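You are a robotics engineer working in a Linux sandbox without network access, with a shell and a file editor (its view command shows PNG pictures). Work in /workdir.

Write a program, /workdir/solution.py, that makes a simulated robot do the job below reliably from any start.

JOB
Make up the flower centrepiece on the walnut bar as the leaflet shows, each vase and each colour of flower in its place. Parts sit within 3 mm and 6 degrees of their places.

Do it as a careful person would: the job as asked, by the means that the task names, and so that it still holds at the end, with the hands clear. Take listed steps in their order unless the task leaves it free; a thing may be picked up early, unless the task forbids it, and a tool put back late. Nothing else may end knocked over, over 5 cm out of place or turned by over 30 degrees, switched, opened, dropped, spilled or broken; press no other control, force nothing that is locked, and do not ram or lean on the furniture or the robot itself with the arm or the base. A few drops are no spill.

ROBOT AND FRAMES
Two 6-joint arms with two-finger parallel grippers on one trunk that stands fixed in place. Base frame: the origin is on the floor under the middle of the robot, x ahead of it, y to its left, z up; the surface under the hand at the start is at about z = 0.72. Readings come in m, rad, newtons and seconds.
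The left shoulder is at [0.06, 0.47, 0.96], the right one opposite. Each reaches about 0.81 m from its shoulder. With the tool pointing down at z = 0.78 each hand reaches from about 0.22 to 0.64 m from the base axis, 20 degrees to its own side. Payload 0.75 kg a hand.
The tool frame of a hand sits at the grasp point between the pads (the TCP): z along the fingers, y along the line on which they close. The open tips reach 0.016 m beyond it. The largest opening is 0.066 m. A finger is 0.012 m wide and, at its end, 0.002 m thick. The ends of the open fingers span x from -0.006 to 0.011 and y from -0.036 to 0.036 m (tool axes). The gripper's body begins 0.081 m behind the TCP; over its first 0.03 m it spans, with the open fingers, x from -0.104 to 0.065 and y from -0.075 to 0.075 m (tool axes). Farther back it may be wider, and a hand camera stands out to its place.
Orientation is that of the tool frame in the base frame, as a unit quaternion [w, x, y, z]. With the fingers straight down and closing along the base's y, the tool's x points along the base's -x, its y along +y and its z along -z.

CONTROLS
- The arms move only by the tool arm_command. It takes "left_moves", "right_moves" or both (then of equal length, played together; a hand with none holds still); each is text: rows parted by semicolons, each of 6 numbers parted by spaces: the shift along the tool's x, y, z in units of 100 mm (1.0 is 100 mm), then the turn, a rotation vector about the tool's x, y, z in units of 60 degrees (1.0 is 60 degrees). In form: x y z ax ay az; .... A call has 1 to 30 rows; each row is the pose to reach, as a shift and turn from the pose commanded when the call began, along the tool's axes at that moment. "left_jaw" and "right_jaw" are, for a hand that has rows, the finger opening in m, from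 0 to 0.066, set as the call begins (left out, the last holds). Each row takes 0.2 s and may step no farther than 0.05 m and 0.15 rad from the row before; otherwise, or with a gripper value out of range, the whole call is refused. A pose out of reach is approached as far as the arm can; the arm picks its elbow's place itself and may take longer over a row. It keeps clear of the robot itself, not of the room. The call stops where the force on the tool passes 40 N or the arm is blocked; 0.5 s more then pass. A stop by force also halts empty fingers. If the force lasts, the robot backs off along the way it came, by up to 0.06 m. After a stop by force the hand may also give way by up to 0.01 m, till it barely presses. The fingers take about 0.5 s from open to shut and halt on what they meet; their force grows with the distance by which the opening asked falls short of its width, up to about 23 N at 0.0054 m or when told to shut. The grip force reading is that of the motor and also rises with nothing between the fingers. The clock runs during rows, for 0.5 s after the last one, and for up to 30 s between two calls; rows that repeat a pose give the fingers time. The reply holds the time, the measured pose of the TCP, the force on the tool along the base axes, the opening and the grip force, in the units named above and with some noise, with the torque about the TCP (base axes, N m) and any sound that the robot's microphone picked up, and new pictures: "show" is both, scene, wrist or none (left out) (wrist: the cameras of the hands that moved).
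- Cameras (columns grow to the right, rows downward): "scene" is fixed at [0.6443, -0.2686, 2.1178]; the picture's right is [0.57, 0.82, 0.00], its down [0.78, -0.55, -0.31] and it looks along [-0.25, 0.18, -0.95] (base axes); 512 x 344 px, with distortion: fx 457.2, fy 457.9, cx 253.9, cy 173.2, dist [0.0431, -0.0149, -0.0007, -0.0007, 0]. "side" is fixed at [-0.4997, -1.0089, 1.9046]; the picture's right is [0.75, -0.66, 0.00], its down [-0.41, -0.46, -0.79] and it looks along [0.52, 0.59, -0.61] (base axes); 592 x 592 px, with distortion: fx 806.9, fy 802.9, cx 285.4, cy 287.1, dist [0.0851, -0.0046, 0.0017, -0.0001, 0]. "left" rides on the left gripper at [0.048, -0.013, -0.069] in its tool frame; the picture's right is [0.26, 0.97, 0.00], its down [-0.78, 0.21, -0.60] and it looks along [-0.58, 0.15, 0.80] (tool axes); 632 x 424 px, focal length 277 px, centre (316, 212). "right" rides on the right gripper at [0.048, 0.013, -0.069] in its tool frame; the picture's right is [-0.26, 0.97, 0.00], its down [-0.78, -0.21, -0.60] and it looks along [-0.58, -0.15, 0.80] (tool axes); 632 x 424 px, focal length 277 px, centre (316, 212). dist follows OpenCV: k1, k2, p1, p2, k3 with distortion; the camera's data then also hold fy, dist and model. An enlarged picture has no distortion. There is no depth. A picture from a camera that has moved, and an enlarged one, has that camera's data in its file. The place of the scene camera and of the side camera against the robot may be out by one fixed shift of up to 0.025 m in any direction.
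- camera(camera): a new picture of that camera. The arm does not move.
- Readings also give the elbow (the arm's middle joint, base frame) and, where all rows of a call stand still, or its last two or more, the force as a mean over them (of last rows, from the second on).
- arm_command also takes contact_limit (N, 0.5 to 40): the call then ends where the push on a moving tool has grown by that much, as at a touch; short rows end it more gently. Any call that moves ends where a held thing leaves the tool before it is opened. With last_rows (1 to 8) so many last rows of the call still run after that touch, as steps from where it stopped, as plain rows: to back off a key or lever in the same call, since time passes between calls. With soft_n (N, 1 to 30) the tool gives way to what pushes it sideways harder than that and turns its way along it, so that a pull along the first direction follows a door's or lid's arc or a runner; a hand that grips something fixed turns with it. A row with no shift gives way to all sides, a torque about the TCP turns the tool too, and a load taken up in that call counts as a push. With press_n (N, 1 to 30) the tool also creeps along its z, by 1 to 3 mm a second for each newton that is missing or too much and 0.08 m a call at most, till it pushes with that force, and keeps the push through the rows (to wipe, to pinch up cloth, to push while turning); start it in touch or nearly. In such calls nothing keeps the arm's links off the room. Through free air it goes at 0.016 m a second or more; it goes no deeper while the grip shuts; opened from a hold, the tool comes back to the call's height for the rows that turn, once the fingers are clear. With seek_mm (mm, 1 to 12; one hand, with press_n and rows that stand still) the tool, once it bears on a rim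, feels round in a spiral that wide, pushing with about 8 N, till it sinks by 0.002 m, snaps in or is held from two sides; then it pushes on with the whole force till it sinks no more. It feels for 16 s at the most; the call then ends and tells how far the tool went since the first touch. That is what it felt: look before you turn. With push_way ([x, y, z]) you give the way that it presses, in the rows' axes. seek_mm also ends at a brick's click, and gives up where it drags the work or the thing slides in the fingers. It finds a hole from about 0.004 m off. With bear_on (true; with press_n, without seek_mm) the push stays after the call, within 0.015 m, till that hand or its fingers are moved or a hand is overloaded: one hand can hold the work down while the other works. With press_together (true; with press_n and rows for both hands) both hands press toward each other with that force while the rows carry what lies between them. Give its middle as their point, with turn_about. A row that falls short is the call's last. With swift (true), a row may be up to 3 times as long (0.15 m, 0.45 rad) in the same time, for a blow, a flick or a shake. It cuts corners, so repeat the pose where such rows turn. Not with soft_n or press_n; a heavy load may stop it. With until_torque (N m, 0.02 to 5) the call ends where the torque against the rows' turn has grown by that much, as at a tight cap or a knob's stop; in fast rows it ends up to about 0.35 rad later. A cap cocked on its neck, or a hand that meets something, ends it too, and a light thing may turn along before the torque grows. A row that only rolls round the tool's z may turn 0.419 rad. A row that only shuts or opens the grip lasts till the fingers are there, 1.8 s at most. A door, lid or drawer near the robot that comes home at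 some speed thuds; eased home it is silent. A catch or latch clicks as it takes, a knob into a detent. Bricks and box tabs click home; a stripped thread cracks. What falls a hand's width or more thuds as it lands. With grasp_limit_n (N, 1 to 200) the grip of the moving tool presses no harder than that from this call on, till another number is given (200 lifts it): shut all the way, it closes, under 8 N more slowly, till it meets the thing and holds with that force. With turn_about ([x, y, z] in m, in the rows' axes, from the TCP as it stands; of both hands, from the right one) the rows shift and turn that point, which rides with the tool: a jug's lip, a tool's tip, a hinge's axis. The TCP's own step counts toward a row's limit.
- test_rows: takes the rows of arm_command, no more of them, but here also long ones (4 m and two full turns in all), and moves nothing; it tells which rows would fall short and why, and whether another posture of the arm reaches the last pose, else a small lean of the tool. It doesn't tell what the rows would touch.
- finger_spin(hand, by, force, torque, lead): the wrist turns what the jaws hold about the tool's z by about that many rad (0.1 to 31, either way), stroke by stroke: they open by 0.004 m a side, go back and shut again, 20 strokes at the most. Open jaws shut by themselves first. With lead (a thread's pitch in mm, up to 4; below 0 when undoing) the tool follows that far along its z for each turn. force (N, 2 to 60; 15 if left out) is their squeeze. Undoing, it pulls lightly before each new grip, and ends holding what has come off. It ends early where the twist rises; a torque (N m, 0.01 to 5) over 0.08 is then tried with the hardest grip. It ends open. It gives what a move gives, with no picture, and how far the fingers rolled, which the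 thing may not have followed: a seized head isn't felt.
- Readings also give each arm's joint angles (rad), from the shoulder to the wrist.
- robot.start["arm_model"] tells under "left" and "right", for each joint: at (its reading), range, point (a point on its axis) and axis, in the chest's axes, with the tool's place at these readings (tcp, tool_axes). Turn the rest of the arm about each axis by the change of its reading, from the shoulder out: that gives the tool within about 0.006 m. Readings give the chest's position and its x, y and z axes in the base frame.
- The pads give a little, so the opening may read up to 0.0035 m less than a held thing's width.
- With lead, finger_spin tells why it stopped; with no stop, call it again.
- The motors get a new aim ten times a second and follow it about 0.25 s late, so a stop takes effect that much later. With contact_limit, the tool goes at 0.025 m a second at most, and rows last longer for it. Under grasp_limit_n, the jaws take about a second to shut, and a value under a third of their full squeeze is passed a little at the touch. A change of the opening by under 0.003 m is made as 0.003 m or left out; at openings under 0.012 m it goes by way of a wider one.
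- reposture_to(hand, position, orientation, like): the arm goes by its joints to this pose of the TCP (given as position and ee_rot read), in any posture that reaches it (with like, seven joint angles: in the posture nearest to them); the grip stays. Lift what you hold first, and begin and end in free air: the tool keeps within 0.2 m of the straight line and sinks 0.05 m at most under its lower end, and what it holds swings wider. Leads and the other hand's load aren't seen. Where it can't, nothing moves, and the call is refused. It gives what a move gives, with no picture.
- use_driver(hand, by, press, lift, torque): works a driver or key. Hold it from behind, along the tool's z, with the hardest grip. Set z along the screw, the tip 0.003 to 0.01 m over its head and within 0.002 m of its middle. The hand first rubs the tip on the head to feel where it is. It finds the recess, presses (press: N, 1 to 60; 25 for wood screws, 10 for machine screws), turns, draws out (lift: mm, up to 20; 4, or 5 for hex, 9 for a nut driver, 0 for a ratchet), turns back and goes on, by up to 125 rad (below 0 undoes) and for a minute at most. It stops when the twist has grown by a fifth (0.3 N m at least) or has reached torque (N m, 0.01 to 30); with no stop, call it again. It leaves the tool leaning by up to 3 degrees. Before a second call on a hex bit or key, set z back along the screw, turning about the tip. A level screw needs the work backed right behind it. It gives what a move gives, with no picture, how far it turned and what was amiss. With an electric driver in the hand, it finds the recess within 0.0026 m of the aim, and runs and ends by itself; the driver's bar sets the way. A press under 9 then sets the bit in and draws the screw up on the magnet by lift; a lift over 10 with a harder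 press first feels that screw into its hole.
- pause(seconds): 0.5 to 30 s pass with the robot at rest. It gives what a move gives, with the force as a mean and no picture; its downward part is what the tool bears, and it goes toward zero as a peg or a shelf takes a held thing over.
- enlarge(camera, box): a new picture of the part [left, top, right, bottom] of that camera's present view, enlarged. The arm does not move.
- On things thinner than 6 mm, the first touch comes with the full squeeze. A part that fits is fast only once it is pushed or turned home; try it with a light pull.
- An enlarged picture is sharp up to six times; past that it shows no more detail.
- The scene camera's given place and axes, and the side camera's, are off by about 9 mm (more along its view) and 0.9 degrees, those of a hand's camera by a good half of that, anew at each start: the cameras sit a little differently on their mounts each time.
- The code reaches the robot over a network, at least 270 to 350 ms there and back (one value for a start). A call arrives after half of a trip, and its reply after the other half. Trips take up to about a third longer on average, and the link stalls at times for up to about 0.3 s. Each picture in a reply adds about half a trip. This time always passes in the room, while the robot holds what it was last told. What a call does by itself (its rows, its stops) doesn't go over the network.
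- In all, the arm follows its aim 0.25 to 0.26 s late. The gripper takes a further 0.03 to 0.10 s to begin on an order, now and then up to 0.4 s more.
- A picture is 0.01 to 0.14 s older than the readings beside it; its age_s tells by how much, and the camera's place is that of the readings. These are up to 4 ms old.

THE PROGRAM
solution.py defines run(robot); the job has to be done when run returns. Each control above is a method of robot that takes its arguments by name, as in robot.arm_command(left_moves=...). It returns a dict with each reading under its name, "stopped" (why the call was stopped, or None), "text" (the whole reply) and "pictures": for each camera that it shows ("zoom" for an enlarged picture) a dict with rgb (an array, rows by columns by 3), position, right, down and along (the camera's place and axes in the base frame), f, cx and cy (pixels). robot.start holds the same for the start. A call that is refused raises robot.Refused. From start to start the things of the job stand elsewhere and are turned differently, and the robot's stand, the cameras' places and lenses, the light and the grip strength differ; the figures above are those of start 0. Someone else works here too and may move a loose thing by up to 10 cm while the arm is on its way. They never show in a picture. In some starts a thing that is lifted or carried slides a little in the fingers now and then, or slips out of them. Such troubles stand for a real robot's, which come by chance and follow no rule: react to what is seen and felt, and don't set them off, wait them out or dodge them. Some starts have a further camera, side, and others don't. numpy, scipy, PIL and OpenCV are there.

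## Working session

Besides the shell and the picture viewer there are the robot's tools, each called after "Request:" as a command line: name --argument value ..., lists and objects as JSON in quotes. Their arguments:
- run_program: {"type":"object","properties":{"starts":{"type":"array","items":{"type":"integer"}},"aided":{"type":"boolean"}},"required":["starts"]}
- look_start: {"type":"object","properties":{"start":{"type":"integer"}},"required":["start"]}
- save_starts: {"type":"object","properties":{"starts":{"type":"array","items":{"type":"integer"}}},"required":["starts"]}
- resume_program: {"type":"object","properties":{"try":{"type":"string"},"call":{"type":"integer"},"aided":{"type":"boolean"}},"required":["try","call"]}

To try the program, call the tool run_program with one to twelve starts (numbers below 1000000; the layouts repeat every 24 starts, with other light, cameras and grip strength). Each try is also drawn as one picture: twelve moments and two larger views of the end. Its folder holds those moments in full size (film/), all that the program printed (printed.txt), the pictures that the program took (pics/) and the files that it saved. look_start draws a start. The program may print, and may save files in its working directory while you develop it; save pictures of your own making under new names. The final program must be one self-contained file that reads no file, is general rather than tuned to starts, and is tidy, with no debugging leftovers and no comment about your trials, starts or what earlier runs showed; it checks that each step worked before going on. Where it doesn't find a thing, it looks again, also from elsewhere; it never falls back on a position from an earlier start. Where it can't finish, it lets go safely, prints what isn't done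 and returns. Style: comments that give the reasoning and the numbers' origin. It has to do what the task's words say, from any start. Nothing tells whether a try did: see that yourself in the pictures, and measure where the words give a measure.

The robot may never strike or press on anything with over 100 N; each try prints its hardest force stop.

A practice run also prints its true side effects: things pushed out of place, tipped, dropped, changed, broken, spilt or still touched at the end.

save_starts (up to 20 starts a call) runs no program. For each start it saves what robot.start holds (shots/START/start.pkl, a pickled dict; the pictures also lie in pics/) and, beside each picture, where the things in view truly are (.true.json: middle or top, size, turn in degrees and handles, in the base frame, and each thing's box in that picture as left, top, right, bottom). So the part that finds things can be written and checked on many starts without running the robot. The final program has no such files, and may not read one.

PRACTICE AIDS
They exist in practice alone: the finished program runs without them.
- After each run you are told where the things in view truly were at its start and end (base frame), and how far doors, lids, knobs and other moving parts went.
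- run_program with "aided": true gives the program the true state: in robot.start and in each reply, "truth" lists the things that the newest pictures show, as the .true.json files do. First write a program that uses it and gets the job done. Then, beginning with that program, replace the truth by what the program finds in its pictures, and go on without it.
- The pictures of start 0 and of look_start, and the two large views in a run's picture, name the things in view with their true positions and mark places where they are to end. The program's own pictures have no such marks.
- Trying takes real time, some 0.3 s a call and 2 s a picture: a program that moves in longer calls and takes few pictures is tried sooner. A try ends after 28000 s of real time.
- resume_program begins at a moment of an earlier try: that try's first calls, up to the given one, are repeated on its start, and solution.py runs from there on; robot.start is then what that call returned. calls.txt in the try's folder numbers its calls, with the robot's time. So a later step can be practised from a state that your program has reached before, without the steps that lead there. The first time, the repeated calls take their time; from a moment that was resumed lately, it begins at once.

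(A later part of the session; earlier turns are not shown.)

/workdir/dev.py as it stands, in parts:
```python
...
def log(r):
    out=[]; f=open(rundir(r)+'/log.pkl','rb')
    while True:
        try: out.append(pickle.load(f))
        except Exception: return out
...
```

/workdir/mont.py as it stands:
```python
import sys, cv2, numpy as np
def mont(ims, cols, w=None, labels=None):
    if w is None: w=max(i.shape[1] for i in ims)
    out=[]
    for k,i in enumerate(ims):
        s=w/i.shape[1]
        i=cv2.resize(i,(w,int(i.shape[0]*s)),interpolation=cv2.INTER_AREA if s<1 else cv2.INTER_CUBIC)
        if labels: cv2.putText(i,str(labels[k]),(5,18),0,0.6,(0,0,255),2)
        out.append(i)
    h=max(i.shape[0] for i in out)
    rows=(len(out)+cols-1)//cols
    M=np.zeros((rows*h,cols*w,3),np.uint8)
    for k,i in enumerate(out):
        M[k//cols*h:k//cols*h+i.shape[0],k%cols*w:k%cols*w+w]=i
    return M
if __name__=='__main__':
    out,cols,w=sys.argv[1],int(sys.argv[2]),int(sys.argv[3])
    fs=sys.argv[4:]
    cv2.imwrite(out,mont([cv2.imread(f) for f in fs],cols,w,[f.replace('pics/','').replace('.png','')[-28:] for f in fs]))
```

```bash
cd /workdir; awk '{n=substr($1,2)+0} (n>=1185&&n<=1237)||(n>=1340&&n<=1470)' runs/028_start54/notes.txt | grep -v -E "way |align|find_bar|survey|watch" | cut -c1-150; grep -h "shut" runs/028*/notes.txt | awk '$NF<0.02 {printf "%s ", $NF}'
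```

```text
[1185 3268s] measure flower [[21, 28], [65, 68]] [ 0.2 -0.5 -0.7  5.1 -6.2] 0.89 0.015
[1185 3268s] END flower 2 [-2.5  0.1 -0.2] [ 7.3 -0.6] 0.8941
[1185 3268s] REPLAN
[1185 3268s] === in place 0.2686
[1185 3268s] NB reseat 2 ('left', 0.088, 74) -12.0000
[1194 3306s] measure flower [[39, 50], [57, 60]] [ -0.2   0.   -0.4 -10.1  -7.2] 0.87 0.007
[1194 3306s] END flower 2 [-5.1 -0.8  0.4] [9.2 0. ] 0.8727
[1198 3317s] shut [-0.8 -0.2  0.6] 0.0097
[1200 3322s] SETBACK the fingers did not close on the flower
[1206 3339s] === in place 0.2160
[1206 3339s] NB reseat 2 ('right', 0.088, 74) 20.0000
[1213 3368s] measure flower [[37, 39], [64, 68]] [  0.1  -0.1  -0.8  12.7 -20.6] 0.94 0.006
[1213 3368s] END flower 2 [-3.8  0.7 -0.1] [ 8. -2.] 0.9439
[1216 3376s] shut [-0.6 -0.9  0.1] 0.0000
[1218 3381s] SETBACK the fingers did not close on the flower
[1224 3399s] === in place 0.2013
[1224 3399s] NB reseat 2 ('left', 0.088, 74) -12.0000
[1231 3427s] measure flower [[39, 39], [67, 68]] [ 0.1 -0.4 -0.6  5.8 19.5] 0.99 0.010
[1231 3427s] END flower 2 [4.5 1.  0.1] [-8.4 -2.1] 0.9907
[1235 3438s] shut [-0.1 -1.5  0.5] 0.0000
[1237 3443s] SETBACK the fingers did not close on the flower
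[1341 3731s] measure flower [[23, 23], [70, 118]] [-3.4 -1.3 -2.4 -1.8 39.7] 0.66 0.008
[1341 3731s] measure flower [[24, 25], [73, 117]] [ -0.3   0.3  -0.4 -28.2 -21.5] 0.68 0.007
[1341 3731s] measure flower [[13, 30], [71, 112]] [-1.4 -0.4 -1.2 -3.9  5. ] 0.59 0.010
[1341 3731s] REPLAN
[1341 3731s] === plan flower white 4 held 0.7014 direct 0.0000 relay 0.1868
[1349 3768s] measure flower [[20, 24], [106, 118]] [-1.3  0.  -0.4 -6.9 20.8] 0.89 0.010
[1350 3771s] hand over 0.6102 ('left', 0.088, 74) ('right', 0.126, 72) [0. 0. 1.]
[1356 3787s] measure flower [[21, 26], [86, 86], [107, 118]] [ -0.7  -0.2   1.    4.4 -15.1] 0.93 0.005
[1367 3806s] shut [ 1.  -4.5 -1.4] 0.0137
[1369 3811s] SETBACK the fingers did not close on the flower
[1372 3821s] === plan flower white 4 held 0.6826 direct 0.0000 relay 0.1868
[1379 3843s] measure flower [[22, 26], [95, 106]] [ 0.3  0.3 -0.  -1.9 16.6] 0.89 0.010
[1379 3843s] hand over 0.5908 ('left', 0.088, 74) ('right', 0.126, 72) [0. 0. 1.]
[1385 3861s] measure flower [[20, 25], [75, 83], [93, 103]] [  0.6  -0.7  -0.    1.5 -18.5] 0.89 0.005
[1395 3878s] shut [ 1.6 -0.4 -1. ] 0.0023
[1397 3883s] === plan flower white 4 held 0.6826 direct 0.2280 relay 0.6826
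[1408 3928s] measure flower [[26, 46], [10, 70]] [  0.5   0.5   0.  -27.5 -13.6] 0.31 0.006
[1408 3928s] measure flower [[25, 45], [13, 72]] [-0.1  0.4  0.   9.2 -9.4] 0.32 0.007
[1408 3928s] measure flower [[31, 50], [72, 100]] [  0.1  -1.4   0.1 -17.1 -26.5] 0.69 0.006
[1408 3928s] REPLAN
[1408 3928s] === plan flower white 4 held 0.6826 direct 0.0000 relay 0.6826
[1414 3948s] measure flower [[50, 50], [76, 109]] [  0.2  -0.5  -0.4 -12.   -3.6] 0.79 0.005
[1414 3948s] hand over 1.0269 ('right', 0.126, 80) ('left', 0.088, 74) [0. 0. 1.]
[1420 3967s] measure flower [[41, 49], [7, 28], [83, 110]] [ 0.6  0.7 -0.3  6.2 -1.4] 0.48 0.005
[1420 3967s] measure flower [[43, 49], [7, 28], [77, 105]] [ -0.8  -0.6  -0.4 -18.  -26.6] 0.48 0.005
[1420 3967s] measure flower [[39, 47], [3, 29], [84, 111]] [-0.2  0.3 -1.7 11.6 20.1] 0.36 0.005
[1420 3967s] SETBACK the flower cannot be made out in the fingers
[1423 3985s] === plan flower white 4 held 0.6828 direct 0.0000 relay 0.6828
[1430 4005s] measure flower [[50, 50], [57, 82]] [-0.1 -0.2 -0.  -0.2 -1.4] 0.81 0.005
[1430 4005s] hand over 1.0272 ('right', 0.126, 80) ('left', 0.088, 74) [0. 0. 1.]
[1437 4027s] measure flower [[50, 50], [10, 30], [57, 82]] [ 0.6  0.7 -0.   4.2  2.8] 0.54 0.005
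[1437 4027s] measure flower [[50, 50], [10, 30], [51, 77]] [ -0.7  -0.7   0.  -19.8 -21.4] 0.54 0.005
[1437 4027s] measure flower [[51, 51], [10, 36], [59, 87]] [  0.4  -0.4   0.4  -3.  -20.8] 0.48 0.004
[1443 4044s] shut [-0.7 -1.3  0. ] 0.0000
[1445 4050s] SETBACK the fingers did not close on the flower
[1448 4060s] === plan flower white 4 held 0.6828 direct 0.0000 relay 0.6828
[1455 4080s] measure flower [[50, 50], [78, 106]] [-0.6 -0.5  0.  -5.4 -2.3] 0.82 0.005
[1455 4080s] hand over 1.0280 ('right', 0.126, 80) ('left', 0.088, 74) [0. 0. 1.]
[1462 4103s] measure flower [[49, 49], [10, 28], [83, 110]] [0.9 1.1 0.6 3.8 1.6] 0.57 0.005
[1462 4103s] measure flower [[50, 50], [11, 28], [79, 104]] [ -0.5  -0.3   0.7 -20.2 -23.7] 0.60 0.005
[1462 4103s] measure flower [[47, 48], [12, 33], [78, 104]] [  0.2  -0.8  -1.5  -3.7 -22.6] 0.56 0.005
[1466 4118s] shut [-0.7 -0.7  0.3] 0.0000
[1468 4123s] SETBACK the fingers did not close on the flower
0.0024 0.0026 0.0026 0.0026 0.0034 0.0029 0.0022 0.0024 0.0024 0.0026 0.0023 0.0025 0.0023 0.0025 0.0021 0.0024 0.0024 0.0024 0.0024 0.0025 0.0025 0.0023 0.0025 0.0097 0.0000 0.0000 0.0025 0.0027 0.0137 0.0023 0.0000 0.0000 0.0023 0.0025 0.0141 0.0023 0.0025 0.0026 
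```

```bash
cd /workdir; cat ex/ms2.py; python3 - <<'E'
import dev,numpy as np
L=dev.log('028_start54')
for n in (1198,1216,1235,1367,1395,1443,1466):
    for k in (n-1,n,n+1):
        r=L[k][2]; s=[x for x in ('left','right') if x+'_moves' in L[k][1]][0]
        print(k,s,r[s+'_grip_width'],r[s+'_grasp_force'],r[s+'_position'],r[s+'_force'],L[k][1].get(s+'_jaw'),r['text'].splitlines()[-1][:60] if 'sound' in r['text'] else '')
E
python3 ex/ms2.py 028_start54:1437 028_start54:1462
```

```text
import sys; sys.path.insert(0,'/workdir')
from dev import *
S=code(); ims=[]; lab=[]; Z=float(os.environ.get('Z',.17)); cache={}
for a in sys.argv[1:]:
    r,n=a.split(':')[:2]; k=int((a.split(':')+[0])[2])
    if r not in cache: cache[r]=log(r),snaps(r)
    L,SN=cache[r]; b=[s for s in SN if s[0]==int(n) and s[1]=='measure'][k][2]
    job,part,views,spread,reaches=restore(S,L,b); m=job.measure(part,views,spread,reaches)
    c=crops(S,m.part,views,Z,(int(os.environ.get('W',390)),460),bool(os.environ.get('RAW'))); ims+=c; lab+=[a[-9:]]*len(c)
save(ims,int(os.environ.get('C',4)),labels=lab)
1197 left 0.0241 0.0 [0.494, 0.0368, 0.8358] [-1.7, 1.7, 0.3] None 
1198 left 0.0097 32.0 [0.495, 0.0363, 0.8361] [-1.5, 1.6, 0.8] 0.0 
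1199 left 0.0238 0.1 [0.4953, 0.0358, 0.8365] [-1.1, 0.7, 1.3] 0.024 
1215 right 0.0238 0.0 [0.501, 0.0298, 0.8478] [-1.7, -2.2, 2.0] None 
1216 right 0.0 25.0 [0.5021, 0.0297, 0.8484] [-1.1, -1.7, 0.2] 0.0 
1217 right 0.0239 0.0 [0.5027, 0.0288, 0.8475] [-1.8, -2.7, 0.5] 0.024 
1234 left 0.0241 0.1 [0.4909, 0.0548, 0.8359] [-1.2, 2.5, 0.9] None 
1235 left 0.0 23.4 [0.4909, 0.0544, 0.8351] [-1.2, 1.2, 0.9] 0.0 
1236 left 0.0239 0.0 [0.4912, 0.0542, 0.8353] [-1.8, 2.0, 0.8] 0.024 
1366 left 0.0243 0.8 [0.2821, 0.0047, 0.9507] [-0.8, -0.7, -3.1] None 
1367 left 0.0137 32.0 [0.279, 0.0029, 0.951] [-0.9, -1.9, -0.5] 0.0 
1368 left 0.0239 1.0 [0.2819, 0.005, 0.9505] [-0.6, -0.5, -2.0] 0.024 
1394 left 0.0243 0.4 [0.282, 0.0071, 0.9499] [-1.3, 2.2, 0.1] None 
1395 left 0.0023 32.3 [0.2818, 0.007, 0.9497] [-1.9, 2.4, -0.4] 0.0 
1396 right 0.0596 0.0 [0.2805, -0.006, 0.9902] [-0.2, -0.7, 0.7] 0.06 
1442 right 0.0535 0.1 [0.3567, -0.013, 0.9333] [-2.0, -1.6, 0.2] None 
1443 right 0.0 21.8 [0.3574, -0.0125, 0.9329] [-1.5, -0.8, 0.0] 0.0 
1444 right 0.0542 0.1 [0.3575, -0.0124, 0.9329] [-1.5, -1.2, 0.0] 0.054 
1465 right 0.054 0.2 [0.3521, -0.0155, 0.9335] [-2.9, -1.2, 0.8] None 
1466 right 0.0 23.6 [0.3524, -0.015, 0.9336] [-0.6, -0.8, 0.3] 0.0 
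1467 right 0.0538 0.1 [0.3528, -0.0143, 0.9339] [-1.4, -0.2, 0.9] 0.054 
[0 0s] measure flower [[50, 50], [10, 30], [57, 82]] [ 0.6  0.7 -0.   4.2  2.8] 0.54 0.005
[0 0s] measure flower [[49, 49], [10, 28], [83, 110]] [0.9 1.1 0.6 3.8 1.6] 0.57 0.005
```

View /workdir/v/m.png

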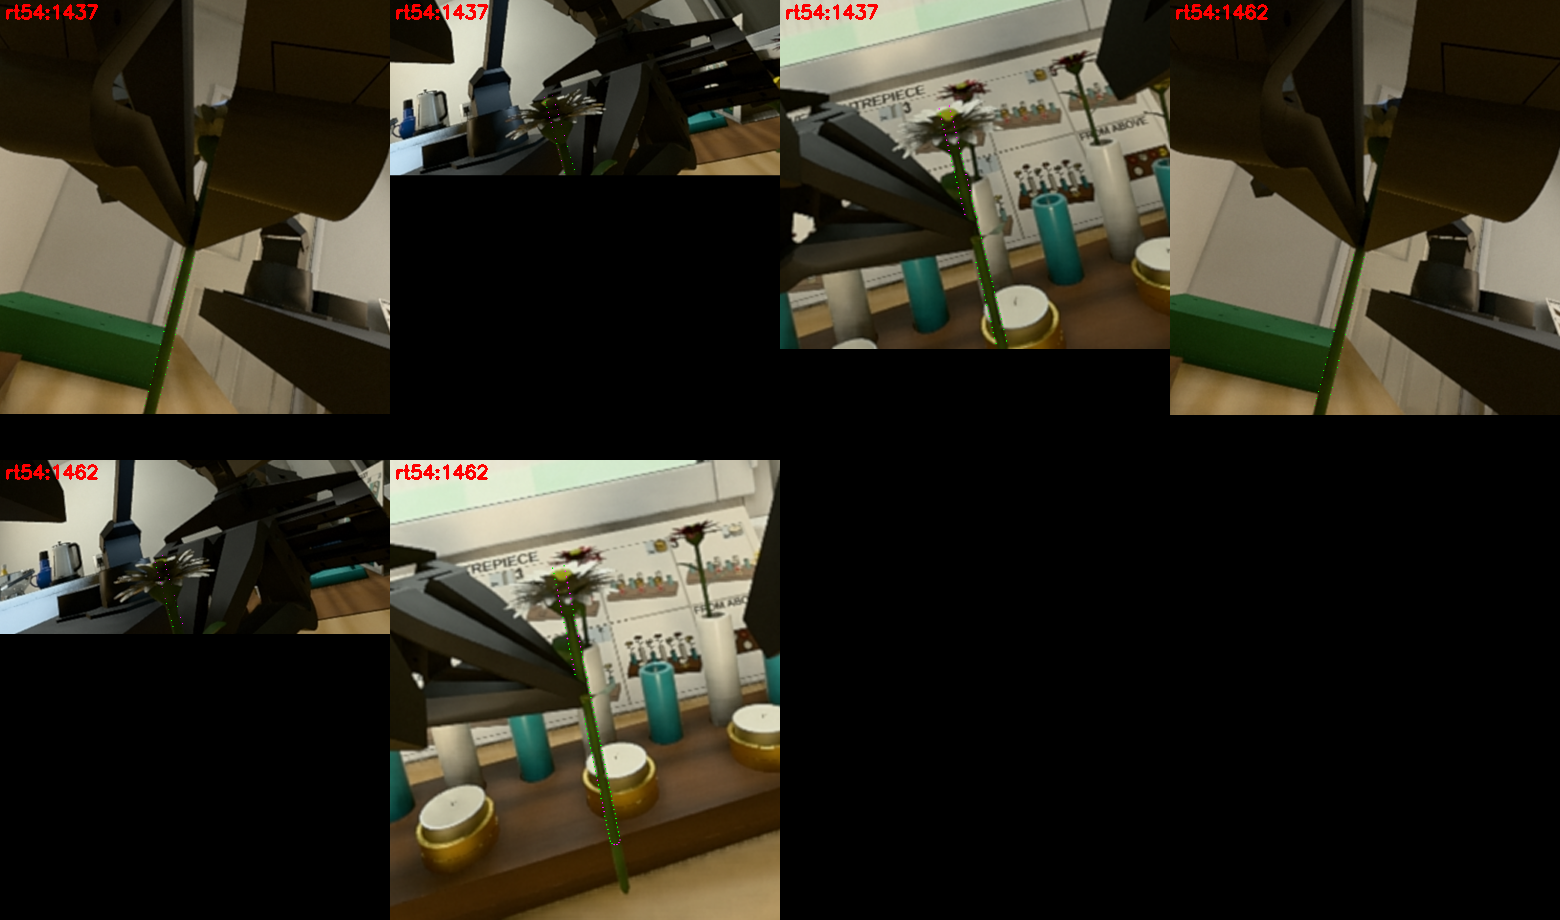

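```bash
cd /workdir && wc -l src/*.py && ls ex | head -100
```

```text
    88 src/a_head.py
   276 src/b_arm.py
   219 src/c_view.py
   110 src/d_things.py
   201 src/e_parts.py
    98 src/f_calib.py
   227 src/g_survey.py
   155 src/h_plan.py
   209 src/i_table.py
   397 src/j_skills.py
   498 src/k_job.py
  2478 total
a1.py
a2.py
a3.py
a4.py
a5.py
a6.py
bar.py
base.py
common.py
cupdim.py
d2.py
d3.py
d5.py
dim.py
dry.py
e1.py
e2.py
e3.py
f1.py
fb.py
fl.py
fl2.py
fl3.py
fl4.py
fl5.py
fl6.py
fl7.py
g1.py
g2.py
h1.py
h2.py
h3.py
hand.py
k1.py
k2.py
k3.py
k4.py
k5.py
k6.py
m3.py
m4.py
mem.py
ms.py
ms2.py
p1.py
p2.py
p3.py
r1.py
r2.py
redo.py
res.py
rp.py
s1.py
s2.py
s3.py
s4.py
s5.py
sum.py
t1.py
t10.py
t11.py
t2.py
t3.py
t4.py
t5.py
t6.py
t7.py
t8.py
t9.py
tips.py
txt.py
vis.py
```

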